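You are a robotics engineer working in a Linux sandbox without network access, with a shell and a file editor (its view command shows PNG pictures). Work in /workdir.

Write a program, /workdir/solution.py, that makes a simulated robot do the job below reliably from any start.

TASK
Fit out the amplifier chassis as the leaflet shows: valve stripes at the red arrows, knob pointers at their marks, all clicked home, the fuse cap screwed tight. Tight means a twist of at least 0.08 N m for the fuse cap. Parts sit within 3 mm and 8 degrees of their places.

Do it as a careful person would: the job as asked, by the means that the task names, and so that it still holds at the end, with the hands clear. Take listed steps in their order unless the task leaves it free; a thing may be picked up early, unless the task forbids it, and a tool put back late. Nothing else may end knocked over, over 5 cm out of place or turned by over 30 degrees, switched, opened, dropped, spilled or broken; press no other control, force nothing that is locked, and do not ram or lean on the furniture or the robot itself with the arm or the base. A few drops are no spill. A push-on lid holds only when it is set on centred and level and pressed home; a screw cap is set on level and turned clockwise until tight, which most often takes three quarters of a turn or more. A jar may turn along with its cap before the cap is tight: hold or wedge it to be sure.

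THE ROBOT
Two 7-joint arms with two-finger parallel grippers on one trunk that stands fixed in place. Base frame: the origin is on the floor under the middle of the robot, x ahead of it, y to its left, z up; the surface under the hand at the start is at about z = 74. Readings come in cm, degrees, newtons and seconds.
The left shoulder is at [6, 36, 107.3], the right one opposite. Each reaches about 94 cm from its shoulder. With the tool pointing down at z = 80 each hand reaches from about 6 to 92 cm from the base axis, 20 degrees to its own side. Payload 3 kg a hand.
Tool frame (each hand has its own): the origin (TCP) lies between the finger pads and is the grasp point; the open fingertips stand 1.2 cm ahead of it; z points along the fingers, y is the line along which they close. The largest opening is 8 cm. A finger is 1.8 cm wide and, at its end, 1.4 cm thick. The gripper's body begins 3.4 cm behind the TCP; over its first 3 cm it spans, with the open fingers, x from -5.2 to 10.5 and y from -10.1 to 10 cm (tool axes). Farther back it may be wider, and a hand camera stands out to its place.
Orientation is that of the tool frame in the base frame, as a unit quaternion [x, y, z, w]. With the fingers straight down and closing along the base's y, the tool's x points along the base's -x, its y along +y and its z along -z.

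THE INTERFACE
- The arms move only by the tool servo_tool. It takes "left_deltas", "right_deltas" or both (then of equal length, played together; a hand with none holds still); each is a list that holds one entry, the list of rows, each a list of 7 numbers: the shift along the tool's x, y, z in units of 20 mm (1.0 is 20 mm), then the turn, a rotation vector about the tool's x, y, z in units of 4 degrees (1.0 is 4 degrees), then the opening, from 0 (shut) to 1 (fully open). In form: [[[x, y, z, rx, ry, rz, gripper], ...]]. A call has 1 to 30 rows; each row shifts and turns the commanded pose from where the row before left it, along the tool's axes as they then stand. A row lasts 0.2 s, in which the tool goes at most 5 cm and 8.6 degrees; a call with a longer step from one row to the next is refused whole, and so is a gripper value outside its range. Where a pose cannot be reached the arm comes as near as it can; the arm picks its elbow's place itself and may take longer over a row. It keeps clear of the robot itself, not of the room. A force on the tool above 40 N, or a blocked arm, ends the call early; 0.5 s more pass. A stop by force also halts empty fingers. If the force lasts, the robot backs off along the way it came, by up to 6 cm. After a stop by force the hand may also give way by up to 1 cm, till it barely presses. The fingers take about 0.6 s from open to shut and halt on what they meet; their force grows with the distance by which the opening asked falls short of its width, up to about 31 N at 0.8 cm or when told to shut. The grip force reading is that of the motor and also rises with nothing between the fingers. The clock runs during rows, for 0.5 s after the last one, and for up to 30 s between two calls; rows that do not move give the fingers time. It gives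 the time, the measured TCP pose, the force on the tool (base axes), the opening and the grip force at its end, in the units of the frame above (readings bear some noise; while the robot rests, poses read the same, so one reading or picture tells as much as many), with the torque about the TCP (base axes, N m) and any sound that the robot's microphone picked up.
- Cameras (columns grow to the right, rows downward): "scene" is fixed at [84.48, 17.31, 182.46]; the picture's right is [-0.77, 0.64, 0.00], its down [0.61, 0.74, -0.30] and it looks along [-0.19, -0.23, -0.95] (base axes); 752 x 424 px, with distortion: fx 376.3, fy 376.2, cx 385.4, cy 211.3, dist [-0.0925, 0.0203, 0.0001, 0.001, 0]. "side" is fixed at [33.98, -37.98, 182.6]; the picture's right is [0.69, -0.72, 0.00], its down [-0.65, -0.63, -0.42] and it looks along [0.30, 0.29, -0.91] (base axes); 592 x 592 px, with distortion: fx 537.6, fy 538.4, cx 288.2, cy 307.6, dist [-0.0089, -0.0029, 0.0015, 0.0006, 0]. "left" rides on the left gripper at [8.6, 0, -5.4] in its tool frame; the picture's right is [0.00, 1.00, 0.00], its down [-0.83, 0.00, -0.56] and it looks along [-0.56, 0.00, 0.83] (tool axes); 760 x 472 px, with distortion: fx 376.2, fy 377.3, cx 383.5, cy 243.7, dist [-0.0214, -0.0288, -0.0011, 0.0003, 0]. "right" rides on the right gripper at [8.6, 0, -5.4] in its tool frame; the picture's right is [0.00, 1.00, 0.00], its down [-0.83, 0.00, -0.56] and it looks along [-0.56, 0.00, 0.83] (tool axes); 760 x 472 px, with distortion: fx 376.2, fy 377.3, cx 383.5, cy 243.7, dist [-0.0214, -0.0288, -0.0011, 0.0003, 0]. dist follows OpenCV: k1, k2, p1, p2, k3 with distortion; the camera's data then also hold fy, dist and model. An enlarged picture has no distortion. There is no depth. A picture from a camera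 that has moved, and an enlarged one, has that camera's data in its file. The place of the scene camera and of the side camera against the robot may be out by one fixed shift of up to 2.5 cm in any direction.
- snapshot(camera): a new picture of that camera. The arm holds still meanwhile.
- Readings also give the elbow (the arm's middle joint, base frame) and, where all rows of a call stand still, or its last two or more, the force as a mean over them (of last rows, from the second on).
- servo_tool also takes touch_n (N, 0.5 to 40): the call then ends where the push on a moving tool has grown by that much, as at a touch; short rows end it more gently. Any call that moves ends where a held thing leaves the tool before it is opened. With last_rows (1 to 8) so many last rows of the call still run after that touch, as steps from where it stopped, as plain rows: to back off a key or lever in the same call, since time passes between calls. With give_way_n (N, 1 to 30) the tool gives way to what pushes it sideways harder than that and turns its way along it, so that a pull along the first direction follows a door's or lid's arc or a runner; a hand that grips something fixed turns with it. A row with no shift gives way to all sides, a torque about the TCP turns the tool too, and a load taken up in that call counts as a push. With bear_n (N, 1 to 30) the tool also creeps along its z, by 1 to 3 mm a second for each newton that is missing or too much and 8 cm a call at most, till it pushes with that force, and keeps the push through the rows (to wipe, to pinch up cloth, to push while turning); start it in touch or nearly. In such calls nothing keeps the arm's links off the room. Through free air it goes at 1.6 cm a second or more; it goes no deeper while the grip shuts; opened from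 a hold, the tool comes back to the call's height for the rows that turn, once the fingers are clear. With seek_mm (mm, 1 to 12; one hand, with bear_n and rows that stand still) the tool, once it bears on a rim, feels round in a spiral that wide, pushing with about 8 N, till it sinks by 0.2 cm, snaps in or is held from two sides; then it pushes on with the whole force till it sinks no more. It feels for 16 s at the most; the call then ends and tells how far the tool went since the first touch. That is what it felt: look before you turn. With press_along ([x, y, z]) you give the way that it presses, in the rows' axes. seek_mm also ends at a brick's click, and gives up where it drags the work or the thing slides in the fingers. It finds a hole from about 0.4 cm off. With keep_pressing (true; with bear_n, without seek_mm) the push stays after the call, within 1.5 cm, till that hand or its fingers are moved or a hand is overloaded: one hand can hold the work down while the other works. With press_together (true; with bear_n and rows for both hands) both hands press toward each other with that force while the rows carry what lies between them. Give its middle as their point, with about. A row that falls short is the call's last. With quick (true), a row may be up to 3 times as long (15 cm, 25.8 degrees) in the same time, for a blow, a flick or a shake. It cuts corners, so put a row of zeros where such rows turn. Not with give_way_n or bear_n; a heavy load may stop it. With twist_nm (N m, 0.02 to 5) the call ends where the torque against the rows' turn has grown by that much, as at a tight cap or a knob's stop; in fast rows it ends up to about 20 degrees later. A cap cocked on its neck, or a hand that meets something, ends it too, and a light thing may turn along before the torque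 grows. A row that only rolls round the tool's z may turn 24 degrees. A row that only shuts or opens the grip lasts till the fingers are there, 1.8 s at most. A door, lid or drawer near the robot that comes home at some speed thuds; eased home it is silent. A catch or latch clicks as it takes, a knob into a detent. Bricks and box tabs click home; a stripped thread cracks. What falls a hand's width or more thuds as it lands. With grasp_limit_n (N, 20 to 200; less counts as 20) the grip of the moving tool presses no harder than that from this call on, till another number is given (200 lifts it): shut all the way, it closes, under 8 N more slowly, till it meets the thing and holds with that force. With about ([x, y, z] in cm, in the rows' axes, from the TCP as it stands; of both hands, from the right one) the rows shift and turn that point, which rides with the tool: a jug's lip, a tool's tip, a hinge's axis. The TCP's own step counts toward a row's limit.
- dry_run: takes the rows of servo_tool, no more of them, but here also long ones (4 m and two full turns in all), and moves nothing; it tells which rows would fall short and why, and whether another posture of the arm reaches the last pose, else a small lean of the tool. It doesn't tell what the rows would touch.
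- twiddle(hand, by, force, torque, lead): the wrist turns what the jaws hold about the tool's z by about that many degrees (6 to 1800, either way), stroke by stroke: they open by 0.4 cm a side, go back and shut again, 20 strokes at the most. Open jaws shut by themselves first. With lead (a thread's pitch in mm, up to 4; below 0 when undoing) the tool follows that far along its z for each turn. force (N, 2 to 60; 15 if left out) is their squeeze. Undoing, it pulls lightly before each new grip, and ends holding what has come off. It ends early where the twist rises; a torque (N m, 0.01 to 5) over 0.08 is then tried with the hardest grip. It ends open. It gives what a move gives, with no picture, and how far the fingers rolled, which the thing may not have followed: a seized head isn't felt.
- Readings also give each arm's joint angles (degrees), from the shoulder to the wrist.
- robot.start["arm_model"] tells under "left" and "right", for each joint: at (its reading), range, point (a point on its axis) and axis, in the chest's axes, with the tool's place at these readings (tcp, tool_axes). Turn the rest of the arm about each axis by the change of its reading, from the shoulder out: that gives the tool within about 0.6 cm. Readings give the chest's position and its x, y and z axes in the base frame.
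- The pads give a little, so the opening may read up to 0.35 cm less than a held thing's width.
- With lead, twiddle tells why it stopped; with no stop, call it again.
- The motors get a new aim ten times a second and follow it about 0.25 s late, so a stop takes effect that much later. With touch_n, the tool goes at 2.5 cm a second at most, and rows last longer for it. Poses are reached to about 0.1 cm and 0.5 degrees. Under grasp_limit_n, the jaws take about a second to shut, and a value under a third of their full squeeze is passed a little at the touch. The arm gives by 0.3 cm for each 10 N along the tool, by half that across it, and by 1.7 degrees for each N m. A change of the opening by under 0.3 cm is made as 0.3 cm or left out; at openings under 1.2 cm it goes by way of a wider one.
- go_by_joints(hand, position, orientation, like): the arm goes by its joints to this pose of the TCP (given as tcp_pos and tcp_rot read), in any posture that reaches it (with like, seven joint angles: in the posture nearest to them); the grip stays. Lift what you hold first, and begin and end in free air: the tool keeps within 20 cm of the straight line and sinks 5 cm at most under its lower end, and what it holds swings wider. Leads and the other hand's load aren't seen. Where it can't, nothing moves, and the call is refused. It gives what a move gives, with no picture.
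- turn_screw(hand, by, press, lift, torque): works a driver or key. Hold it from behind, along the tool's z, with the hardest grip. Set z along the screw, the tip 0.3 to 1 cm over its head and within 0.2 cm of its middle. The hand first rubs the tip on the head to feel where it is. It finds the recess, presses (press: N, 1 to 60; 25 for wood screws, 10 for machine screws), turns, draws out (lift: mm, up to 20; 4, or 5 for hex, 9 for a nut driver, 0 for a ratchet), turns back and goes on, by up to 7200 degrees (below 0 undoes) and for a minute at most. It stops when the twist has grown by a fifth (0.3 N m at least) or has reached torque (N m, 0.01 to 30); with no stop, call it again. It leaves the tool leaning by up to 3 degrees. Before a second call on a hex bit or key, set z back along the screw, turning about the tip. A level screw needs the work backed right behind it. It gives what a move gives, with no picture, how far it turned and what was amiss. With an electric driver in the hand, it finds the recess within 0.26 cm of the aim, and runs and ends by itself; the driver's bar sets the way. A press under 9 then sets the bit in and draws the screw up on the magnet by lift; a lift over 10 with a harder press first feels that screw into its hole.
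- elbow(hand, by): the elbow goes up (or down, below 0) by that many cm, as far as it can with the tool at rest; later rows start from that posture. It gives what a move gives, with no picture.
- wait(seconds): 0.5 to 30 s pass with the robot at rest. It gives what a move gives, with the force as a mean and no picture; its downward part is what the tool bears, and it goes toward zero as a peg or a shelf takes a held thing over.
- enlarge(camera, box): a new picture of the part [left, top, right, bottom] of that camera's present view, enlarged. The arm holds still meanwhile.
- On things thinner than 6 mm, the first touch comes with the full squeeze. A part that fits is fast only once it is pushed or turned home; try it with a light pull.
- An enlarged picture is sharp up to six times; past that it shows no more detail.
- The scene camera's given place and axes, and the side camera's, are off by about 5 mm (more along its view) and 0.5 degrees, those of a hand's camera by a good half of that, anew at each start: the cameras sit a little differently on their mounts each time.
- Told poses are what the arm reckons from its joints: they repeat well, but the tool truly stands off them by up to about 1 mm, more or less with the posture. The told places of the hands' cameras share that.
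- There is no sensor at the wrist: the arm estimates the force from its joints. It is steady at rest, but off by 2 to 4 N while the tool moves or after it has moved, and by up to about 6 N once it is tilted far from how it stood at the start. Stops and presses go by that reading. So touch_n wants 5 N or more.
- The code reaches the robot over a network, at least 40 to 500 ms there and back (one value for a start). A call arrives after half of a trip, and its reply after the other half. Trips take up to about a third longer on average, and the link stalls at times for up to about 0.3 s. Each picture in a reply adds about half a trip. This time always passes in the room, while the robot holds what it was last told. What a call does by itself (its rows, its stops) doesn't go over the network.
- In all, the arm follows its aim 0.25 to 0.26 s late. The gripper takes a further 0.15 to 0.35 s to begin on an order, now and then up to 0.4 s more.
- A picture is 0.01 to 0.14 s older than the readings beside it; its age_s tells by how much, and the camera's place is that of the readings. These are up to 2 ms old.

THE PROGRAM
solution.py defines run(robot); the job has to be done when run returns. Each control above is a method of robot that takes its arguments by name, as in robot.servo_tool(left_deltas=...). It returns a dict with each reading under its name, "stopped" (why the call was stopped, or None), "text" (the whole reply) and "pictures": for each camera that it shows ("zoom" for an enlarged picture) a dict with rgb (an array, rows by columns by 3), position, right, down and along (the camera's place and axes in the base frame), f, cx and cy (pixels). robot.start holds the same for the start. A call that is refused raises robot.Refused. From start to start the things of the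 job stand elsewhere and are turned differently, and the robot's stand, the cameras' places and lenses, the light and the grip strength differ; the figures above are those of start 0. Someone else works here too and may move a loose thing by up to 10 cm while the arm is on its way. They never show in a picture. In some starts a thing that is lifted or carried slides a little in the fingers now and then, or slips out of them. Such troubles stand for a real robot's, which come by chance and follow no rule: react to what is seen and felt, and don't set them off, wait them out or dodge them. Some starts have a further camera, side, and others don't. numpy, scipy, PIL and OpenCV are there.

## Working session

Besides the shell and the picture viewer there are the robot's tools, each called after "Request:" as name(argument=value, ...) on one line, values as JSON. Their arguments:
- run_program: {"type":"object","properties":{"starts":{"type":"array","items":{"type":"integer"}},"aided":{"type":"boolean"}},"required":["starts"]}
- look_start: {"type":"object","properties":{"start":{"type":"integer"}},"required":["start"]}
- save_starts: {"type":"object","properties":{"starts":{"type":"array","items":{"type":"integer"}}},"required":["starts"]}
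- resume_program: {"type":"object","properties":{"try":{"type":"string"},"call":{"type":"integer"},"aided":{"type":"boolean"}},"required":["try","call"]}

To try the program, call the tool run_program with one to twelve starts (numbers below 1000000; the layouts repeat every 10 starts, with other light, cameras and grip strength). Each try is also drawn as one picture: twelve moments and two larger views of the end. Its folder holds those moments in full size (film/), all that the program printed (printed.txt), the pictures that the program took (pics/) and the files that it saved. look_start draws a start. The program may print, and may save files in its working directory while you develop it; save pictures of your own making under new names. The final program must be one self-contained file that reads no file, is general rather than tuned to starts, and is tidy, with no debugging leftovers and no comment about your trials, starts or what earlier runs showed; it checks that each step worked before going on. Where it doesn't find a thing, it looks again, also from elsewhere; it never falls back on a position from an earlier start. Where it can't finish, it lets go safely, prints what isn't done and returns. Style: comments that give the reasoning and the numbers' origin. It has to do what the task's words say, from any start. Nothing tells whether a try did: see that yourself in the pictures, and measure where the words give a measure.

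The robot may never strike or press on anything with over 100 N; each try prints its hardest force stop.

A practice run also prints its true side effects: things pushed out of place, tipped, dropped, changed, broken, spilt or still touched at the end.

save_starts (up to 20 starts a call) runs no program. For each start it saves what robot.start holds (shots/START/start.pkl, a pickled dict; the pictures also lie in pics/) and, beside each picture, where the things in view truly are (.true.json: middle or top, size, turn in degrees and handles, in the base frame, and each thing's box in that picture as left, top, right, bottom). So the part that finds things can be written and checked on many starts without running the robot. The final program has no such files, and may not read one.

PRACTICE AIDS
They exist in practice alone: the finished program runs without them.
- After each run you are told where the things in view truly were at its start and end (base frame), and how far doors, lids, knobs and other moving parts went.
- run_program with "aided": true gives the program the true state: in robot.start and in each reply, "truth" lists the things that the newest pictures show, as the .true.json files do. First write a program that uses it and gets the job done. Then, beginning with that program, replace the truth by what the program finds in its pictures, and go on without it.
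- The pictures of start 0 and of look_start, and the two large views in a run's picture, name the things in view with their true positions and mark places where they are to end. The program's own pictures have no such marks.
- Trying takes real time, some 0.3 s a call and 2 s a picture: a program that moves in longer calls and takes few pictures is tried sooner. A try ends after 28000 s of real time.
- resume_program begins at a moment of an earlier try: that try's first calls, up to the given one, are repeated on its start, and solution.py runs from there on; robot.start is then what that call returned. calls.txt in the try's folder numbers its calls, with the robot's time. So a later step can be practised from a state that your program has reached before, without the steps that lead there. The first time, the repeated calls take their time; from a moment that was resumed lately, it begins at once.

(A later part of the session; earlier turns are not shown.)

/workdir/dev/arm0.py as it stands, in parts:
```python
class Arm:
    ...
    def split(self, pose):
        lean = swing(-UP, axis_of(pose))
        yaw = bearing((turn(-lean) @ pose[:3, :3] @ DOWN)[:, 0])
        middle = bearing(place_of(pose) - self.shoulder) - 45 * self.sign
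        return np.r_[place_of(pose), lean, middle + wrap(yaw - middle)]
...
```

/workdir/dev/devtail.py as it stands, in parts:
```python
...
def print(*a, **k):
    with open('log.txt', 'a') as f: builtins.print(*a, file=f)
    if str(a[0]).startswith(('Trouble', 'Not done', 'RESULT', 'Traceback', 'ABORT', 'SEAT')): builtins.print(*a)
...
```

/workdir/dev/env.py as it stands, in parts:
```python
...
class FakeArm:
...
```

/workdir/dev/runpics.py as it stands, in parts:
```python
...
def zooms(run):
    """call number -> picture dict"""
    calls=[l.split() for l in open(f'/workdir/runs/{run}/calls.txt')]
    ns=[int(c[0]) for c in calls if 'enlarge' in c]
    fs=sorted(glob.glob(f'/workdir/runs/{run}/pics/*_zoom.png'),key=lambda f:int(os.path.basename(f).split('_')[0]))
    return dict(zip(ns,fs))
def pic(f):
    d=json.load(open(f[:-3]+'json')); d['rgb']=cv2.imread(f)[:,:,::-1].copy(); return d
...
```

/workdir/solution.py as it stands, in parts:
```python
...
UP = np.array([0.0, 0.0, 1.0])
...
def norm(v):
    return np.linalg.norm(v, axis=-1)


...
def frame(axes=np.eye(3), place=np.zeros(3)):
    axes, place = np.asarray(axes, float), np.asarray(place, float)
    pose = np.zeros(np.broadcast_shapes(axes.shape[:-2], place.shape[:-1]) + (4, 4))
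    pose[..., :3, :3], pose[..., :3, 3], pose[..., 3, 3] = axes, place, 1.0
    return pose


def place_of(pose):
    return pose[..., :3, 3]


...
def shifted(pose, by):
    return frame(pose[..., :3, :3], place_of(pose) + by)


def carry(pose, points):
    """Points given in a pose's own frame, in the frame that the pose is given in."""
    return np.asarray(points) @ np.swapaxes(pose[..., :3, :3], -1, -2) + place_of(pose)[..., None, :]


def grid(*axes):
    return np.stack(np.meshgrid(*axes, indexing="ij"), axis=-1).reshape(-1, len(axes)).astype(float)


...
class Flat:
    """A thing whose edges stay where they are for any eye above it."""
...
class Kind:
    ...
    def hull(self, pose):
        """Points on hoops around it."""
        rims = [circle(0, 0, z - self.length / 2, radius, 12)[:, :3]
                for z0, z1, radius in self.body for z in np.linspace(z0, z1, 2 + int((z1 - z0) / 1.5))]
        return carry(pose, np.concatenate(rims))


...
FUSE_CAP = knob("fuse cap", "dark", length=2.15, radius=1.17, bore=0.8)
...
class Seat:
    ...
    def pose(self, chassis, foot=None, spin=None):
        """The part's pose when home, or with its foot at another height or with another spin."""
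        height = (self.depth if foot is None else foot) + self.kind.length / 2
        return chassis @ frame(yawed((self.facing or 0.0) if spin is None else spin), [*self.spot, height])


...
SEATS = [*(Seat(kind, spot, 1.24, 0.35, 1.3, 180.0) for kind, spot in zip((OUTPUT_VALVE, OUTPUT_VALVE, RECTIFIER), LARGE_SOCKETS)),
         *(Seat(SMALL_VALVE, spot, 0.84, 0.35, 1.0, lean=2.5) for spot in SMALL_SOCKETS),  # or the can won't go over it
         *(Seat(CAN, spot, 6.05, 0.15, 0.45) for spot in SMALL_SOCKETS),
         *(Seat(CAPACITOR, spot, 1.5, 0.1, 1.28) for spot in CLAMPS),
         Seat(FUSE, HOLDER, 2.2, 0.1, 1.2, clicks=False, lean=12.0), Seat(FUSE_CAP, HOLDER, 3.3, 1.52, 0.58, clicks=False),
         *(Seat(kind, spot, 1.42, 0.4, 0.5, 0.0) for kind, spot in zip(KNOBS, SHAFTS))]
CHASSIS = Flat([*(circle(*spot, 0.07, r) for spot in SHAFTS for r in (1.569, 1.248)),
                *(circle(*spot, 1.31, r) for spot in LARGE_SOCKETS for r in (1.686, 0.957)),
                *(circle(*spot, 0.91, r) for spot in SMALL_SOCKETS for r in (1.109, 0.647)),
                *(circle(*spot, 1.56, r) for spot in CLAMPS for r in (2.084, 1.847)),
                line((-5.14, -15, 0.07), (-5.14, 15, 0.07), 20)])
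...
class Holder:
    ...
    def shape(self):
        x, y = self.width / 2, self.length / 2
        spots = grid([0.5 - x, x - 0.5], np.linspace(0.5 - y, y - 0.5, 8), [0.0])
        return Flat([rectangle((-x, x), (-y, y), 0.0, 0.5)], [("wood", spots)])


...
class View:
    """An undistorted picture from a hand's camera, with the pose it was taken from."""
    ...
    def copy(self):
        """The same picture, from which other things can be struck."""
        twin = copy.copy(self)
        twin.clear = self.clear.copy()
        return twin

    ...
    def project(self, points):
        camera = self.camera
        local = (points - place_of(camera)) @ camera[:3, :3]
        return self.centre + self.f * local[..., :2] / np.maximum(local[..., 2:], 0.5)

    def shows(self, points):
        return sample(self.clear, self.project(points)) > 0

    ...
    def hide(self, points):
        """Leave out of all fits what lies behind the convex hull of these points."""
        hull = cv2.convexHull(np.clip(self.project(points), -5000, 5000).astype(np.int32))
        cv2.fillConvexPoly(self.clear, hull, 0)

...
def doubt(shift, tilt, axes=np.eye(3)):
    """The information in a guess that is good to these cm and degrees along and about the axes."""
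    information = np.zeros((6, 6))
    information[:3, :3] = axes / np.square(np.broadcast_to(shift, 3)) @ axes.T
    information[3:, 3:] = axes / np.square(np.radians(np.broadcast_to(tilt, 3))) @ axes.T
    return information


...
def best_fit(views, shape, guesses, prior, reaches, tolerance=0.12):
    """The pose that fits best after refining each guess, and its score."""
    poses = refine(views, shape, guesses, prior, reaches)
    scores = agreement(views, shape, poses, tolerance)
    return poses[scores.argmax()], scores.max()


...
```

View /workdir/pics/end.png

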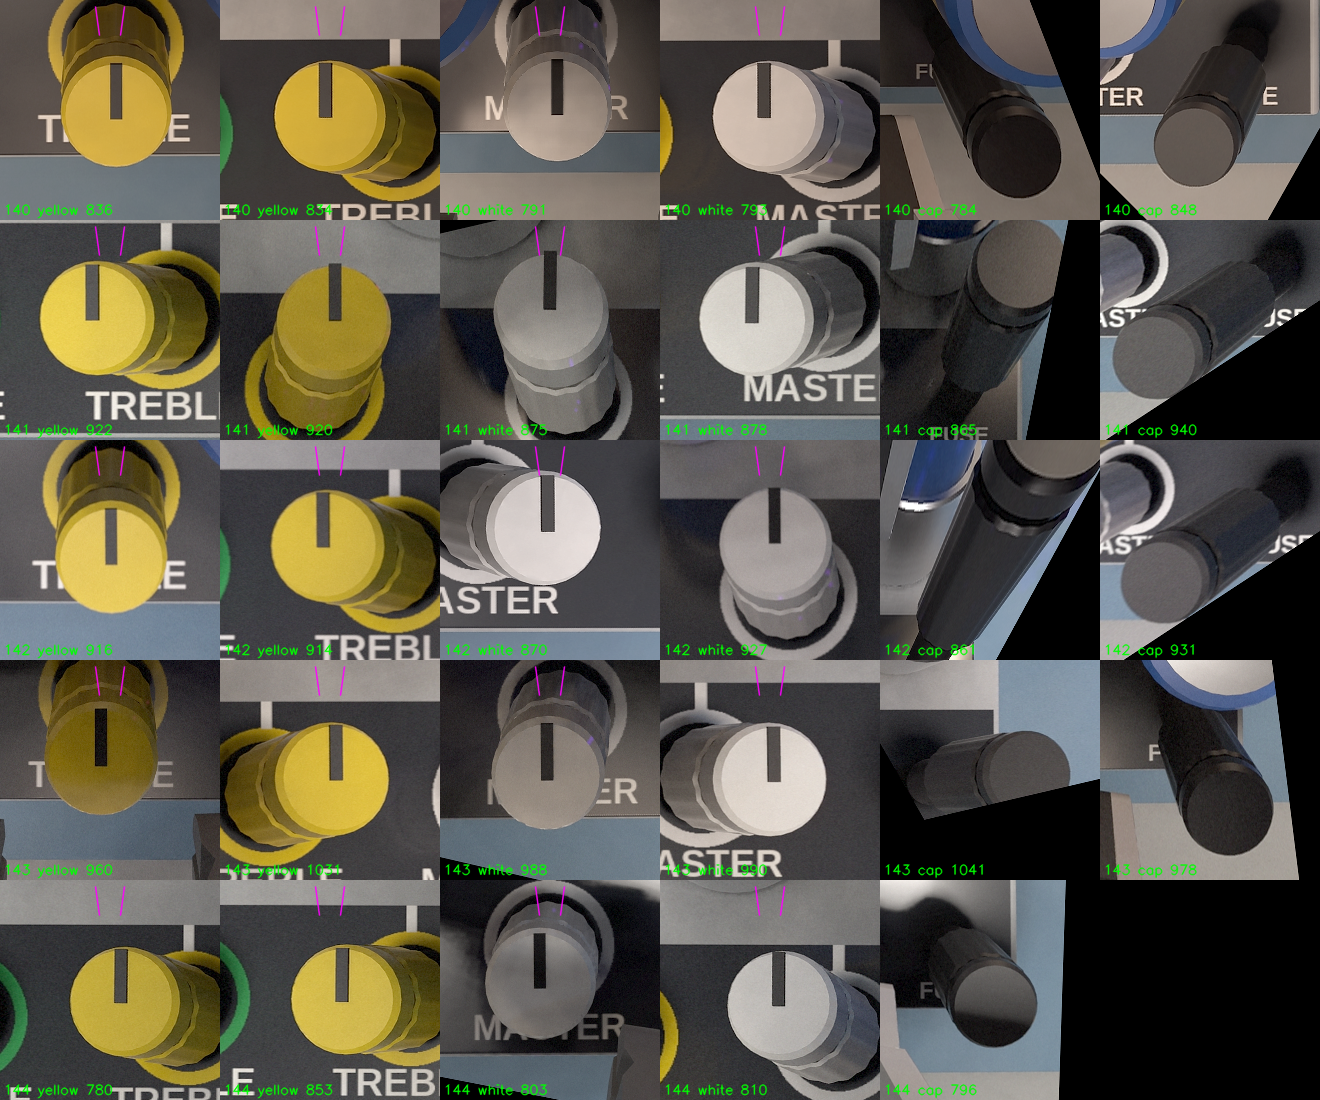

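Request:
run_program(starts=[145,146,147,148,149])

```text
start 145: the program ran to its end; ended at 2058 s after 751 calls; force stops 0; side effects: none; picture: runs/052_start145/film.png
truly, at the start (base frame, cm): amplifier chassis middle [71.5, 9.0, 80.1], turned -90.0 degrees; glass fuse middle [71.0, -30.0, 76.4], turned -90.0 degrees; small valve middle [71.0, 46.0, 78.1], turned -90.0 degrees; screening can middle [81.5, -14.0, 78.0], turned -90.0 degrees; small valve middle [71.0, 39.0, 78.1], turned -90.0 degrees; screening can middle [81.5, -21.0, 78.0], turned -90.0 degrees; small valve middle [70.5, 27.1, 75.8], turned -158.0 degrees; screening can middle [81.5, -28.0, 78.0], turned -90.0 degrees; output valve middle [80.0, 39.0, 79.7], turned -65.0 degrees; output valve middle [85.0, 33.0, 76.3], turned -91.0 degrees; rectifier valve middle [80.0, 46.0, 78.9], turned -55.0 degrees; filter capacitor middle [69.5, -42.7, 75.8], turned 86.0 degrees; filter capacitor middle [70.3, -15.0, 76.5], turned 4.0 degrees; red pointer knob middle [63.0, -24.4, 75.7], turned -154.0 degrees; blue pointer knob middle [59.5, 31.9, 75.7], turned 30.0 degrees; green pointer knob middle [56.9, 51.4, 75.7], turned 76.0 degrees
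truly, at the end (base frame, cm): amplifier chassis middle [71.5, 9.0, 80.1], turned -90.0 degrees; glass fuse middle [63.9, -4.5, 81.0], turned -90.0 degrees; small valve middle [69.6, 15.5, 82.5], turned 89.0 degrees; screening can middle [69.7, 9.5, 82.7], turned -110.0 degrees; small valve middle [69.7, 21.5, 82.4], turned -140.0 degrees; screening can middle [69.7, 15.5, 82.7], turned -120.0 degrees; small valve middle [69.6, 9.5, 82.5], turned -140.0 degrees; screening can middle [69.7, 21.5, 82.7], turned -22.0 degrees; output valve middle [77.0, 21.4, 84.3], turned -90.0 degrees; output valve middle [77.0, 15.0, 84.3], turned -89.0 degrees; rectifier valve middle [77.0, 8.5, 83.5], turned -90.0 degrees; filter capacitor middle [69.6, -3.5, 82.3], turned -145.0 degrees; filter capacitor middle [69.6, 3.1, 82.3], turned 114.0 degrees; red pointer knob middle [64.2, 22.0, 80.6], turned -90.0 degrees; blue pointer knob middle [64.2, 16.7, 80.6], turned -90.0 degrees; green pointer knob middle [64.2, 11.4, 80.6], turned -90.0 degrees

start 146: the program ran to its end; ended at 2619 s after 881 calls; force stops 0; side effects: none; picture: runs/052_start146/film.png
truly, at the start (base frame, cm): amplifier chassis middle [71.5, -11.0, 80.1], turned -90.0 degrees; glass fuse middle [71.0, -50.0, 76.4], turned -90.0 degrees; small valve middle [71.0, 26.0, 78.1], turned -90.0 degrees; screening can middle [83.0, -38.4, 76.2], turned -9.0 degrees; small valve middle [71.0, 19.0, 78.1], turned -90.0 degrees; screening can middle [76.1, -38.7, 76.2], turned 100.0 degrees; small valve middle [71.0, 12.0, 78.1], turned -90.0 degrees; screening can middle [81.5, -48.0, 78.0], turned -90.0 degrees; output valve middle [80.0, 19.0, 79.7], turned -65.0 degrees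; output valve middle [75.2, 12.3, 76.3], turned -174.0 degrees; rectifier valve middle [80.0, 26.0, 78.9], turned -55.0 degrees; filter capacitor middle [67.5, -32.4, 76.6], turned 86.0 degrees; filter capacitor middle [68.9, -39.1, 76.6], turned 174.0 degrees; red pointer knob middle [64.7, -42.4, 75.7], turned 127.0 degrees; blue pointer knob middle [57.7, 9.6, 75.7], turned -55.0 degrees; green pointer knob middle [58.4, 23.7, 75.7], turned -120.0 degrees
truly, at the end (base frame, cm): amplifier chassis middle [71.5, -11.0, 80.1], turned -90.0 degrees; glass fuse middle [63.8, -24.5, 81.0], turned -89.0 degrees; small valve middle [69.6, -4.5, 82.5], turned 40.0 degrees; screening can middle [69.7, -10.5, 82.7], turned -126.0 degrees; small valve middle [69.6, 1.5, 82.5], turned -90.0 degrees; screening can middle [69.7, -4.5, 82.7], turned 160.0 degrees; small valve middle [69.7, -10.5, 82.4], turned 51.0 degrees; screening can middle [69.7, 1.5, 82.7], turned -88.0 degrees; output valve middle [77.0, 1.5, 84.3], turned -94.0 degrees; output valve middle [77.0, -5.1, 84.2], turned -91.0 degrees; rectifier valve middle [77.0, -11.5, 83.5], turned -90.0 degrees; filter capacitor middle [69.6, -23.5, 82.3], turned -54.0 degrees; filter capacitor middle [69.6, -16.8, 82.3], turned 104.0 degrees; red pointer knob middle [64.2, 2.0, 80.6], turned -89.0 degrees; blue pointer knob middle [64.2, -3.3, 80.6], turned -90.0 degrees; green pointer knob middle [64.2, -8.6, 80.6], turned -90.0 degrees
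Trouble: the output valve slipped out of the fingers.
Trouble: the white knob slipped out of the fingers.

start 147: the program ran to its end; ended at 1919 s after 716 calls; force stops 0; side effects: none; picture: runs/052_start147/film.png
truly, at the start (base frame, cm): amplifier chassis middle [71.5, -11.0, 80.1], turned -90.0 degrees; glass fuse middle [71.0, -50.0, 76.4], turned -90.0 degrees; small valve middle [71.0, 26.0, 78.1], turned -90.0 degrees; screening can middle [81.5, -34.0, 78.0], turned -90.0 degrees; small valve middle [71.0, 19.0, 78.1], turned -90.0 degrees; screening can middle [81.5, -41.0, 78.0], turned -90.0 degrees; small valve middle [71.0, 12.0, 78.1], turned -90.0 degrees; screening can middle [76.0, -35.3, 76.2], turned 30.0 degrees; output valve middle [80.0, 19.0, 79.7], turned -65.0 degrees; output valve middle [80.0, 12.0, 79.7], turned -110.0 degrees; rectifier valve middle [80.0, 26.0, 78.9], turned -55.0 degrees; filter capacitor middle [53.3, -36.4, 76.2], turned -136.0 degrees; filter capacitor middle [69.9, -44.4, 76.6], turned 90.0 degrees; red pointer knob middle [61.6, -43.8, 75.7], turned 175.0 degrees; blue pointer knob middle [59.6, 14.6, 75.7], turned -13.0 degrees; green pointer knob middle [60.0, 28.2, 75.7], turned -174.0 degrees
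truly, at the end (base frame, cm): amplifier chassis middle [71.4, -11.0, 80.1], turned -90.0 degrees; glass fuse middle [63.9, -24.4, 81.0], turned -90.0 degrees; small valve middle [69.7, 1.5, 82.4], turned -90.0 degrees; screening can middle [69.6, -4.5, 82.7], turned 170.0 degrees; small valve middle [69.6, -4.5, 82.5], turned 79.0 degrees; screening can middle [69.7, 1.5, 82.7], turned -89.0 degrees; small valve middle [69.6, -10.5, 82.5], turned 50.0 degrees; screening can middle [69.6, -10.5, 82.7], turned -65.0 degrees; output valve middle [77.0, 1.5, 84.3], turned -91.0 degrees; output valve middle [77.0, -4.9, 84.3], turned -90.0 degrees; rectifier valve middle [76.9, -11.4, 83.5], turned -90.0 degrees; filter capacitor middle [69.6, -16.7, 82.3], turned 98.0 degrees; filter capacitor middle [69.6, -23.4, 82.3], turned 28.0 degrees; red pointer knob middle [64.2, 2.0, 80.6], turned -89.0 degrees; blue pointer knob middle [64.1, -3.3, 80.6], turned -90.0 degrees; green pointer knob middle [64.1, -8.6, 80.6], turned -90.0 degrees

start 148: the program ran to its end; ended at 2150 s after 790 calls; force stops 0; side effects: none; picture: runs/052_start148/film.png
truly, at the start (base frame, cm): amplifier chassis middle [71.5, -6.0, 80.1], turned -90.0 degrees; glass fuse middle [71.0, -45.0, 76.4], turned -90.0 degrees; small valve middle [71.0, 31.0, 78.1], turned -90.0 degrees; screening can middle [83.1, -29.0, 76.2], turned -179.0 degrees; small valve middle [71.0, 24.0, 78.1], turned -90.0 degrees; screening can middle [76.9, -31.5, 76.2], turned 39.0 degrees; small valve middle [71.2, 11.7, 75.8], turned -107.0 degrees; screening can middle [81.5, -43.0, 78.0], turned -90.0 degrees; output valve middle [80.0, 24.0, 79.7], turned -65.0 degrees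; output valve middle [80.0, 17.0, 79.7], turned -110.0 degrees; rectifier valve middle [80.0, 31.0, 78.9], turned -55.0 degrees; filter capacitor middle [71.8, -25.6, 76.6], turned 3.0 degrees; filter capacitor middle [65.6, -30.3, 76.6], turned 12.0 degrees; red pointer knob middle [64.3, -40.1, 75.7], turned 166.0 degrees; blue pointer knob middle [60.3, 15.7, 75.7], turned 28.0 degrees; green pointer knob middle [51.1, 31.8, 74.9], turned -1.0 degrees
truly, at the end (base frame, cm): amplifier chassis middle [71.4, -6.0, 80.1], turned -90.0 degrees; glass fuse middle [63.8, -19.4, 81.0], turned -92.0 degrees; small valve middle [69.6, 0.5, 82.5], turned -150.0 degrees; screening can middle [69.6, -5.5, 82.7], turned 78.0 degrees; small valve middle [69.7, 6.5, 82.4], turned 179.0 degrees; screening can middle [69.7, 0.5, 82.7], turned 117.0 degrees; small valve middle [69.6, -5.5, 82.4], turned -35.0 degrees; screening can middle [69.7, 6.5, 82.7], turned -90.0 degrees; output valve middle [77.0, 6.5, 84.3], turned -90.0 degrees; output valve middle [77.0, 0.0, 84.3], turned -90.0 degrees; rectifier valve middle [77.0, -6.4, 83.5], turned -90.0 degrees; filter capacitor middle [69.6, -11.8, 82.3], turned 177.0 degrees; filter capacitor middle [69.6, -18.4, 82.3], turned -133.0 degrees; red pointer knob middle [64.2, 7.0, 80.6], turned -90.0 degrees; blue pointer knob middle [64.2, 1.7, 80.6], turned -90.0 degrees; green pointer knob middle [64.2, -3.6, 80.6], turned -91.0 degrees
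Trouble: the screening can isn't where it was.

start 149: the program ran to its end; ended at 2364 s after 795 calls; force stops 1, the hardest at 40 N; side effects: none; picture: runs/052_start149/film.png
truly, at the start (base frame, cm): amplifier chassis middle [71.5, -11.0, 80.1], turned -90.0 degrees; glass fuse middle [71.0, -50.0, 76.4], turned -90.0 degrees; small valve middle [71.0, 26.0, 78.1], turned -90.0 degrees; screening can middle [81.5, -34.0, 78.0], turned -90.0 degrees; small valve middle [71.0, 19.0, 78.1], turned -90.0 degrees; screening can middle [76.7, -38.3, 76.2], turned 93.0 degrees; small valve middle [75.3, 12.2, 75.8], turned 99.0 degrees; screening can middle [81.5, -48.0, 78.0], turned -90.0 degrees; output valve middle [80.0, 19.0, 79.7], turned -65.0 degrees; output valve middle [80.0, 12.0, 79.7], turned -110.0 degrees; rectifier valve middle [80.0, 26.0, 78.9], turned -55.0 degrees; filter capacitor middle [44.6, -33.3, 75.8], turned -23.0 degrees; filter capacitor middle [71.0, -45.8, 76.5], turned 18.0 degrees; red pointer knob middle [61.2, -44.6, 75.7], turned -114.0 degrees; blue pointer knob middle [53.6, 12.2, 74.9], turned -83.0 degrees; green pointer knob middle [59.0, 27.1, 75.7], turned 36.0 degrees
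truly, at the end (base frame, cm): amplifier chassis middle [71.5, -11.0, 80.1], turned -90.0 degrees; glass fuse middle [63.9, -24.5, 81.0], turned -119.0 degrees; small valve middle [69.7, -4.5, 82.5], turned 130.0 degrees; screening can middle [69.7, -4.5, 82.7], turned 170.0 degrees; small valve middle [69.7, 1.5, 82.5], turned 180.0 degrees; screening can middle [69.7, -10.5, 82.7], turned -96.0 degrees; small valve middle [69.7, -10.5, 82.4], turned 93.0 degrees; screening can middle [69.7, 1.5, 82.7], turned -87.0 degrees; output valve middle [77.0, 1.6, 84.3], turned -91.0 degrees; output valve middle [77.1, -4.9, 84.3], turned -90.0 degrees; rectifier valve middle [77.0, -11.4, 83.5], turned -91.0 degrees; filter capacitor middle [69.6, -16.8, 82.3], turned -178.0 degrees; filter capacitor middle [69.6, -23.4, 82.3], turned 125.0 degrees; red pointer knob middle [64.2, 2.0, 80.6], turned -89.0 degrees; blue pointer knob middle [64.2, -3.3, 80.6], turned -90.0 degrees; green pointer knob middle [64.2, -8.6, 80.6], turned -90.0 degrees
Trouble: the small valve can't be pushed along.
```

```bash
cd /workdir && md5sum solution.py keep/final_050.py && export OMP_NUM_THREADS=1 && A="052_start145:71.5:9 052_start146:71.5:-11 052_start147:71.4:-11 052_start148:71.4:-6 052_start149:71.5:-11" && python3 dev/endcheck.py $A 2>&1 | tail; python3 dev/endmeasure.py $A 2>&1 | tail -40; grep -c twiddle runs/052_start14*/calls.txt; grep -c "Not done" runs/052_start14*/printed.txt; ls runs/052_start149 | head; grep -n twiddle runs/052_start149/calls.txt | tail -3 | cut -c1-300; grep -n -i -E "force|stop" runs/052_start149/calls.txt | grep -v twiddle | head -5 | cut -c1-300
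```

```text
f51568beedc2cced12a2b11056df6f9e  solution.py
f51568beedc2cced12a2b11056df6f9e  keep/final_050.py
052_start145
   fuse cap: 
   red knob: dz -0.05 +0deg (0.91)
   blue knob: dz -0.02 -0deg (0.92); dz +0.15 -0deg (0.87)
   green knob: dz +0.02 +0deg (0.87); dz +0.03 +0deg (0.90)
   yellow knob: dz +0.03 -0deg (0.96); dz -0.06 -0deg (0.97)
   white knob: dz -0.14 +1deg (0.90); dz -0.17 +1deg (0.89)
052_start146
   fuse cap: dz +0.37 (0.48)
   red knob: 
   blue knob: dz -0.05 -0deg (0.89); dz -0.05 -0deg (0.85)
   green knob: dz -0.11 -0deg (0.95); dz +0.06 -0deg (0.87)
   yellow knob: dz -0.13 +1deg (0.99); dz -0.09 +1deg (0.99)
   white knob: dz -0.07 -0deg (0.96); dz -0.09 -0deg (0.87)
052_start147
   fuse cap: dz +0.54 (0.44)
   red knob: 
   blue knob: dz +0.00 -0deg (0.85); dz -0.25 -0deg (0.91)
   green knob: dz +0.02 +1deg (0.89); dz -0.03 +1deg (0.90)
   yellow knob: dz -0.02 +0deg (0.94); dz +0.01 -0deg (0.96)
   white knob: dz +0.13 -0deg (0.91); dz -0.08 +0deg (0.90)
052_start148
   fuse cap: dz +0.18 (0.68)
   red knob: 
   blue knob: dz +0.05 +0deg (0.72); dz -0.03 +0deg (0.88)
   green knob: dz +0.13 -1deg (0.94); dz +0.05 -1deg (0.86)
   yellow knob: dz -0.04 +0deg (0.98); dz -0.01 +0deg (0.97)
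   white knob: dz -0.04 +0deg (0.93); dz +0.07 +0deg (0.73)
052_start149
   fuse cap: 
   red knob: 
   blue knob: dz -0.08 -0deg (0.93); dz -0.12 -0deg (0.93)
   green knob: dz +0.03 -0deg (0.96); dz -0.16 -1deg (0.97)
   yellow knob: dz -0.04 -0deg (0.98); dz -0.06 -1deg (0.98)
   white knob: dz -0.01 -0deg (0.80); dz -0.04 -0deg (0.92)
runs/052_start145/calls.txt:18
runs/052_start146/calls.txt:18
runs/052_start147/calls.txt:17
runs/052_start148/calls.txt:18
runs/052_start149/calls.txt:17
runs/052_start145/printed.txt:0
runs/052_start146/printed.txt:0
runs/052_start147/printed.txt:0
runs/052_start148/printed.txt:0
runs/052_start149/printed.txt:0
calls.txt
film
film.png
pics
printed.txt
solution.py
589:589 1782.8 s twiddle
591:591 1799.5 s twiddle
593:593 1813.7 s twiddle
```

View /workdir/pics/end.png

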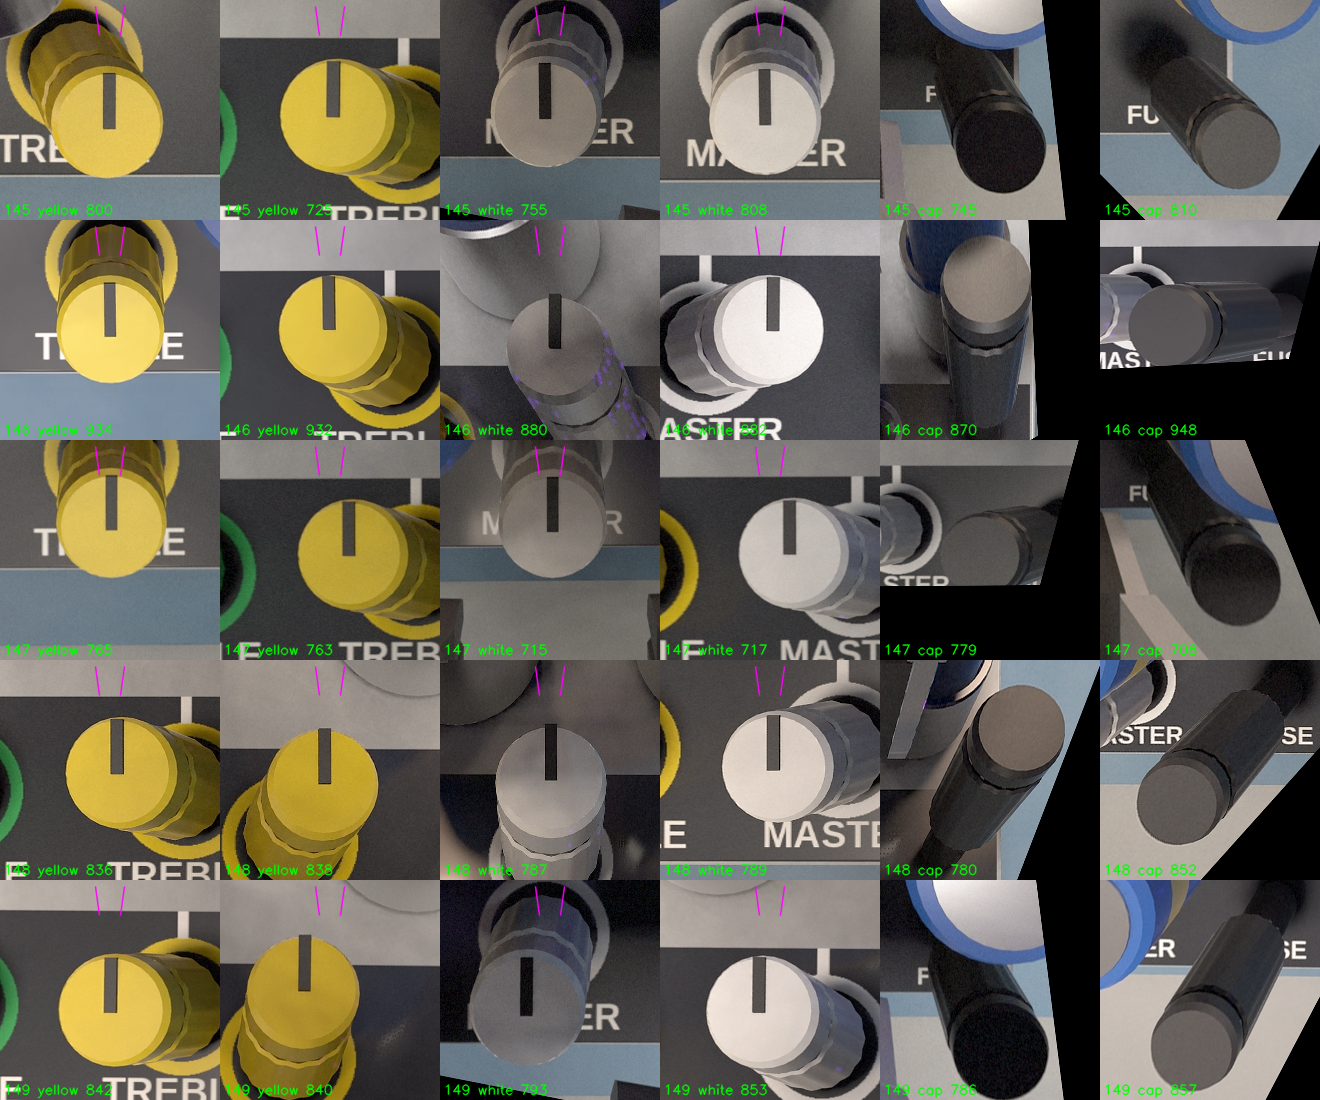

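```bash
cd /workdir && grep -n "FUSE_CAP" src/25_things.py | cut -c1-260; sed -n '/class Seat/,/^SEATS/p' src/25_things.py | head -50; tail -2 runs/052_start147/calls.txt runs/052_start146/calls.txt 2>/dev/null || (tail -n 2 runs/052_start147/calls.txt; tail -n 2 runs/052_start146/calls.txt)
cat > dev/x_capcheck.py <<'EOF'
import numpy as np
def run(robot):
    p = robot.snapshot(camera="scene")["pictures"]["scene"]
    l = np.array([p["right"], p["down"], p["along"]]) @ (np.array([63.9, -24.5, 83.0]) - np.array(p["position"]))
    u = np.array([p["cx"], p["cy"]]) + p["f"] * l[:2] / l[2]
    for half in (14, 26):
        r = robot.enlarge(camera="scene", box=[int(u[0] - half), int(u[1] - half), int(u[0] + half), int(u[1] + half)])
        t = r["truth"]
        for thing in (t if isinstance(t, list) else [t]):
            s = str(thing)
            if any(w in s for w in ("cap'", "fuse", "white", "yellow")):
                print(half, s[:420])
EOF
cp dev/x_capcheck.py solution.py
```

```text
79:FUSE_CAP = knob("fuse cap", "dark", length=2.15, radius=1.17, bore=0.8)
118:         Seat(FUSE, HOLDER, 2.2, 0.1, 1.2, clicks=False, lean=12.0), Seat(FUSE_CAP, HOLDER, 3.3, 1.52, 0.58, clicks=False),
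class Seat:
    kind: Kind
    spot: tuple              # on the chassis' top, in the chassis' frame
    mouth: float             # height over the top at which the part's foot first meets something
    depth: float             # height of its foot over the top when it is home
    entered: float           # a light push leaves it under this height over its home only if it is past all rims
    facing: float = None     # where its mark has to point, from the chassis' x
    clicks: bool = True
    lean: float = 5.5        # how far it may lean there

    def pose(self, chassis, foot=None, spin=None):
        """The part's pose when home, or with its foot at another height or with another spin."""
        height = (self.depth if foot is None else foot) + self.kind.length / 2
        return chassis @ frame(yawed((self.facing or 0.0) if spin is None else spin), [*self.spot, height])


# The chassis' frame is at the middle of its top, with x from the knobs to the large valves.
LARGE_SOCKETS = [(5.6, 12.5), (5.6, 6.0), (5.6, -0.5)]
SMALL_SOCKETS = [(-1.8, 12.5), (-1.8, 6.5), (-1.8, 0.5)]
CLAMPS = [(-1.8, -5.8), (-1.8, -12.4)]
SHAFTS = [(-7.3, 13.0 - 5.3 * k) for k in range(5)]
HOLDER = (-7.6, -13.5)
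FITTINGS = [(LARGE_SOCKETS, 1.75, 1.25), (SMALL_SOCKETS, 1.15, 0.85), (CLAMPS, 2.15, 1.5), (SHAFTS, 0.5, 1.45),
            ([HOLDER], 0.8, 2.2)]  # with their radii and heights
TRANSFORMER = ((2.8, 10.0), (-15.0, -6.5), (0.0, 6.1))

# The leaflet's steps, in its order.  Stripes face the arrows in front of the sockets; the knobs'
# marks lie behind them.  The heights were felt with the parts; a valve's pins bind as high up as
# its socket's rim, so that only the firm push tells whether they have entered.
SEATS = [*(Seat(kind, spot, 1.24, 0.35, 1.3, 180.0) for kind, spot in zip((OUTPUT_VALVE, OUTPUT_VALVE, RECTIFIER), LARGE_SOCKETS)),
715 1912.7 s enlarge
716 1918.7 s servo_tool
880 2613.1 s enlarge
881 2619.2 s servo_tool
```

Request:
resume_program(try="052_start147", call=716, aided=true)

```text
start 147: the program ran to its end; ended at 1920 s after 3 calls; force stops 0; side effects: none; picture: runs/053_start147/film.png
truly, at the start (base frame, cm): amplifier chassis middle [71.5, -11.0, 80.1], turned -90.0 degrees; glass fuse middle [71.0, -50.0, 76.4], turned -90.0 degrees; small valve middle [71.0, 26.0, 78.1], turned -90.0 degrees; screening can middle [81.5, -34.0, 78.0], turned -90.0 degrees; small valve middle [71.0, 19.0, 78.1], turned -90.0 degrees; screening can middle [81.5, -41.0, 78.0], turned -90.0 degrees; small valve middle [71.0, 12.0, 78.1], turned -90.0 degrees; screening can middle [76.0, -35.3, 76.2], turned 30.0 degrees; output valve middle [80.0, 19.0, 79.7], turned -65.0 degrees; output valve middle [80.0, 12.0, 79.7], turned -110.0 degrees; rectifier valve middle [80.0, 26.0, 78.9], turned -55.0 degrees; filter capacitor middle [53.3, -36.4, 76.2], turned -136.0 degrees; filter capacitor middle [69.9, -44.4, 76.6], turned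 90.0 degrees; red pointer knob middle [61.6, -43.8, 75.7], turned 175.0 degrees; blue pointer knob middle [59.6, 14.6, 75.7], turned -13.0 degrees; green pointer knob middle [60.0, 28.2, 75.7], turned -174.0 degrees
truly, at the end (base frame, cm): amplifier chassis middle [71.4, -11.0, 80.1], turned -90.0 degrees; glass fuse middle [63.9, -24.4, 81.0], turned -90.0 degrees; small valve middle [69.7, 1.5, 82.4], turned -90.0 degrees; screening can middle [69.6, -4.5, 82.7], turned 170.0 degrees; small valve middle [69.6, -4.5, 82.5], turned 79.0 degrees; screening can middle [69.7, 1.5, 82.7], turned -89.0 degrees; small valve middle [69.6, -10.5, 82.5], turned 50.0 degrees; screening can middle [69.6, -10.5, 82.7], turned -65.0 degrees; output valve middle [77.0, 1.5, 84.3], turned -91.0 degrees; output valve middle [77.0, -4.9, 84.3], turned -90.0 degrees; rectifier valve middle [76.9, -11.4, 83.5], turned -90.0 degrees; filter capacitor middle [69.6, -16.7, 82.3], turned 98.0 degrees; filter capacitor middle [69.6, -23.4, 82.3], turned 28.0 degrees; red pointer knob middle [64.2, 2.0, 80.6], turned -89.0 degrees; blue pointer knob middle [64.1, -3.3, 80.6], turned -90.0 degrees; green pointer knob middle [64.1, -8.6, 80.6], turned -90.0 degrees
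14 {'name': 'glass fuse', 'centre': [63.9, -24.4, 81.0], 'size': [0.6, 0.6, 3.2], 'yaw': -90.0, 'tilt': 0, 'foot_top_z': [79.4, 82.6]}
26 {'name': 'glass fuse', 'centre': [63.9, -24.4, 81.0], 'size': [0.6, 0.6, 3.2], 'yaw': -90.0, 'tilt': 0, 'foot_top_z': [79.4, 82.6]}
```

```bash
cd /workdir && cp keep/final_050.py solution.py && md5sum solution.py
```

```text
f51568beedc2cced12a2b11056df6f9e  solution.py
```

```bash
cd /workdir && export OMP_NUM_THREADS=1 && cat > dev/capmeasure.py <<'EOF'
"""capmeasure.py run:x:y ... : the cap's height over its home, from every picture after the last stroke that shows all of it"""
exec(open('/workdir/dev/runpics.py').read())
for a in sys.argv[1:]:
    run,x,y=a.split(':'); Z=zooms(run)
    calls=[l.split() for l in open(f'/workdir/runs/{run}/calls.txt') if l[0].isdigit()]
    last=max(int(c[0]) for c in calls if c[-1]=='twiddle')
    later=sum(c[-1]=='enlarge' and int(c[0])>last for c in calls)
    arm=FakeArm('left'); arm.mount=np.eye(4); arm.white=np.ones(3); arm.load=None
    lens=frame(np.transpose([[0,1,0],[-0.83,0,-0.56],[-0.56,0,0.83]]),[8.6,0,-5.4])
    ch=frame(place=[float(x),float(y),79.3]); seat=[s for s in SEATS if s.kind is FUSE_CAP][0]; pose=seat.pose(ch); res=[]
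    for n in sorted(Z)[-later:]:
        p=pic(Z[n]); arm.tool=frame(np.transpose([p[k] for k in ('right','down','along')]),p['position'])@np.linalg.inv(lens)
        v=View(p,arm,place_of(pose)); h,w_=p['rgb'].shape[:2]
        u=v.project(np.r_[FUSE_CAP.hull(pose),FUSE_CAP.hull(shifted(pose,0.8*UP))])
        if u.min()<8 or u[:,0].max()>w_-8 or u[:,1].max()>h-8: continue
        w=v.copy()
        for s in SEATS: w.hide(s.kind.hull(s.pose(ch)))
        wire=CHASSIS.wire[w.shows(carry(ch,CHASSIS.wire[:,:3]))&(CHASSIS.wire[:,2]<0.2)]
        if len(wire)<20: continue
        mid=wire[:,:3].mean(0); starts=shifted(ch@frame(place=mid),grid(*[np.linspace(-0.75,0.75,9)]*2,[0.0]))
        c,sc=best_fit([w],Flat([wire-[*mid,0,0,0]]),starts,doubt((0.3,0.3,0.01),(0.002,0.002,0.5)),(0.2,0.15,0.12,0.1),0.08); c=c@frame(place=-mid)
        q,s2=best_fit([v],FUSE_CAP.shape,shifted(seat.pose(c),np.outer(np.linspace(-0.6,1.4,11),UP)),doubt((0.02,0.02,0.5),0.3),(0.2,0.12,0.08),0.08)
        if sc>0.5: res.append((s2,(np.linalg.inv(seat.pose(c))@q)[2,3],n))
    res.sort(reverse=True)
    print(run,len(res),'pictures;','; '.join(f'{n}: {dz:+.2f} ({s:.2f})' for s,dz,n in res[:6]),flush=True)
EOF
(python3 dev/capmeasure.py 051_start140:66.5:-1 051_start141:66.4:-11 051_start142:71.5:-1 051_start143:76.5:-1 051_start144:76.5:-11 > /tmp/c1.txt 2>&1 &
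python3 dev/capmeasure.py 052_start145:71.5:9 052_start146:71.5:-11 052_start147:71.4:-11 052_start148:71.4:-6 052_start149:71.5:-11 > /tmp/c2.txt 2>&1; wait); cat /tmp/c1.txt /tmp/c2.txt; md5sum solution.py keep/final_050.py runs/052_start149/solution.py runs/051_start140/solution.py; grep -n -E "truth|open\(|pickle|imwrite|start [0-9]|trial" solution.py
```

```text
051_start140 1 pictures; 722: -0.01 (0.70)
051_start141 0 pictures; 
051_start142 0 pictures; 
051_start143 1 pictures; 799: +0.06 (0.69)
051_start144 0 pictures; 
052_start145 0 pictures; 
052_start146 3 pictures; 782: -0.17 (0.85); 786: -0.19 (0.78); 784: -0.00 (0.50)
052_start147 0 pictures; 
052_start148 1 pictures; 789: +0.18 (0.68)
052_start149 0 pictures; 
f51568beedc2cced12a2b11056df6f9e  solution.py
f51568beedc2cced12a2b11056df6f9e  keep/final_050.py
f51568beedc2cced12a2b11056df6f9e  runs/052_start149/solution.py
f51568beedc2cced12a2b11056df6f9e  runs/051_start140/solution.py
```

```bash
cd /workdir && cat > dev/x_capcheck.py <<'EOF'
import numpy as np
from scipy.spatial.transform import Rotation as R
def run(robot):
    r = robot.wait(seconds=0.5)
    for goal in ([57.0, -24.5, 97.0], [53.0, -30.0, 96.0], [53.0, -19.0, 96.0]):
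        d = R.from_quat(r["right_tcp_rot"]).inv().apply(np.array(goal) - r["right_tcp_pos"])
        n = int(np.ceil(np.linalg.norm(d) / 2.0)) + 1
        r = robot.servo_tool(right_deltas=[[[*(d / n / 2.0), 0, 0, 0, 1.0]] * n])
        p = robot.snapshot(camera="right")["pictures"]["right"]
        l = np.array([p["right"], p["down"], p["along"]]) @ (np.array([64.5, -22.5, 81.0]) - np.array(p["position"]))
        u = np.array([p["cx"], p["cy"]]) + p["f"] * l[:2] / l[2]
        robot.enlarge(camera="right", box=[int(max(u[0] - 130, 0)), int(max(u[1] - 81, 0)), int(min(u[0] + 130, 759)), int(min(u[1] + 81, 471))])
EOF
cp dev/x_capcheck.py solution.py
```

```text
(no output)
```

Request:
resume_program(try="052_start147", call=716)

```text
start 147: the program ran to its end; ended at 1929 s after 10 calls; force stops 0; side effects: none; picture: runs/054_start147/film.png
truly, at the start (base frame, cm): amplifier chassis middle [71.5, -11.0, 80.1], turned -90.0 degrees; glass fuse middle [71.0, -50.0, 76.4], turned -90.0 degrees; small valve middle [71.0, 26.0, 78.1], turned -90.0 degrees; screening can middle [81.5, -34.0, 78.0], turned -90.0 degrees; small valve middle [71.0, 19.0, 78.1], turned -90.0 degrees; screening can middle [81.5, -41.0, 78.0], turned -90.0 degrees; small valve middle [71.0, 12.0, 78.1], turned -90.0 degrees; screening can middle [76.0, -35.3, 76.2], turned 30.0 degrees; output valve middle [80.0, 19.0, 79.7], turned -65.0 degrees; output valve middle [80.0, 12.0, 79.7], turned -110.0 degrees; rectifier valve middle [80.0, 26.0, 78.9], turned -55.0 degrees; filter capacitor middle [53.3, -36.4, 76.2], turned -136.0 degrees; filter capacitor middle [69.9, -44.4, 76.6], turned 90.0 degrees; red pointer knob middle [61.6, -43.8, 75.7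], turned 175.0 degrees; blue pointer knob middle [59.6, 14.6, 75.7], turned -13.0 degrees; green pointer knob middle [60.0, 28.2, 75.7], turned -174.0 degrees
truly, at the end (base frame, cm): amplifier chassis middle [71.4, -11.0, 80.1], turned -90.0 degrees; screening can middle [69.6, -4.5, 82.7], turned 170.0 degrees; screening can middle [69.7, 1.5, 82.7], turned -89.0 degrees; screening can middle [69.6, -10.5, 82.7], turned -65.0 degrees; output valve middle [77.0, 1.5, 84.3], turned -91.0 degrees; output valve middle [77.0, -4.9, 84.3], turned -90.0 degrees; rectifier valve middle [76.9, -11.4, 83.5], turned -90.0 degrees; filter capacitor middle [69.6, -16.7, 82.3], turned 98.0 degrees; filter capacitor middle [69.6, -23.4, 82.3], turned 28.0 degrees; red pointer knob middle [64.2, 2.0, 80.6], turned -89.0 degrees; blue pointer knob middle [64.1, -3.3, 80.6], turned -90.0 degrees; green pointer knob middle [64.1, -8.6, 80.6], turned -90.0 degrees; yellow pointer knob middle [64.1, -13.9, 80.6], turned -90.0 degrees; white pointer knob middle [64.1, -19.2, 80.6], turned -90.0 degrees; fuse cap middle [63.8, -24.5, 81.9], turned -66.0 degrees; blue bench mat middle [71.5, -11.0, 75.1], turned -90.0 degrees
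```

```bash
cd /workdir && cp keep/final_050.py solution.py && md5sum solution.py && export OMP_NUM_THREADS=1 && ls runs/054_start147/pics | tail -14 && sed -e "s/last=max(.*/last=0/" -e "s/sorted(Z)\[-later:\]/sorted(Z)[-3:]/" dev/capmeasure.py > dev/capmeasure2.py && python3 dev/capmeasure2.py 054_start147:71.4:-11; python3 - <<'EOF'
import glob,cv2,numpy as np
fs=sorted(glob.glob('/workdir/runs/054_start147/pics/*_zoom.png'),key=lambda f:int(f.split('/')[-1].split('_')[0]))[-3:]
ims=[cv2.resize((255*(cv2.imread(f)/255.)**0.7).astype('u1'),(608,378)) for f in fs]
cv2.imwrite('/workdir/pics/a.png',np.hstack(ims))
EOF
```

```text
f51568beedc2cced12a2b11056df6f9e  solution.py
785_right.json
785_right.png
786_zoom.json
786_zoom.png
788_right.json
788_right.png
789_zoom.json
789_zoom.png
791_right.json
791_right.png
792_zoom.json
792_zoom.png
054_start147 3 pictures; 7: +0.02 (0.70); 5: +0.06 (0.68); 3: +0.06 (0.50)
```

View /workdir/pics/a.png

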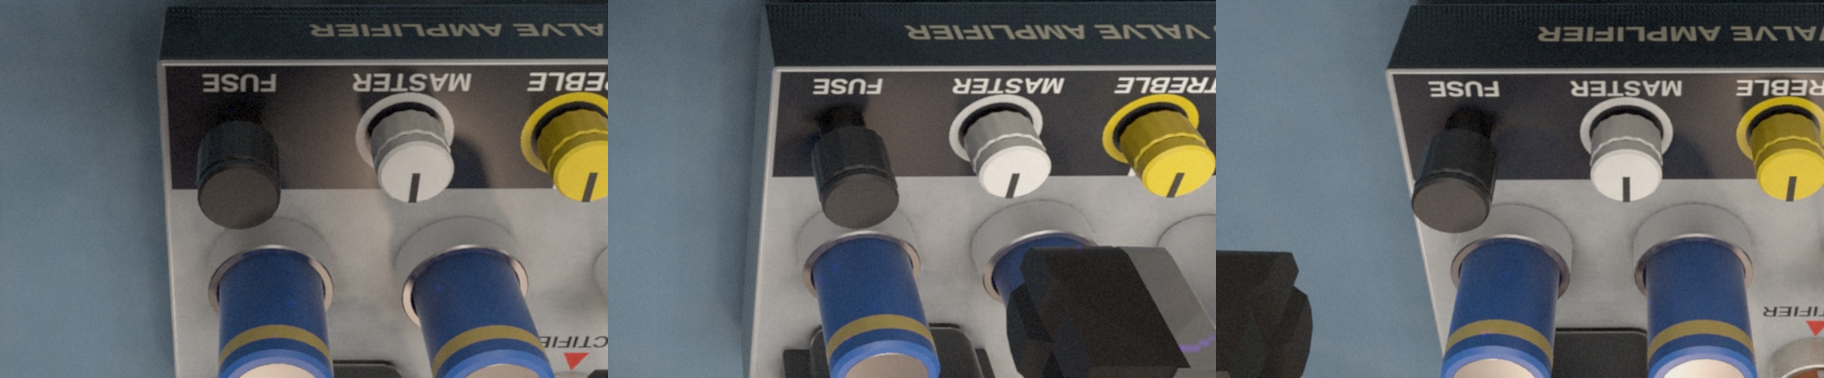

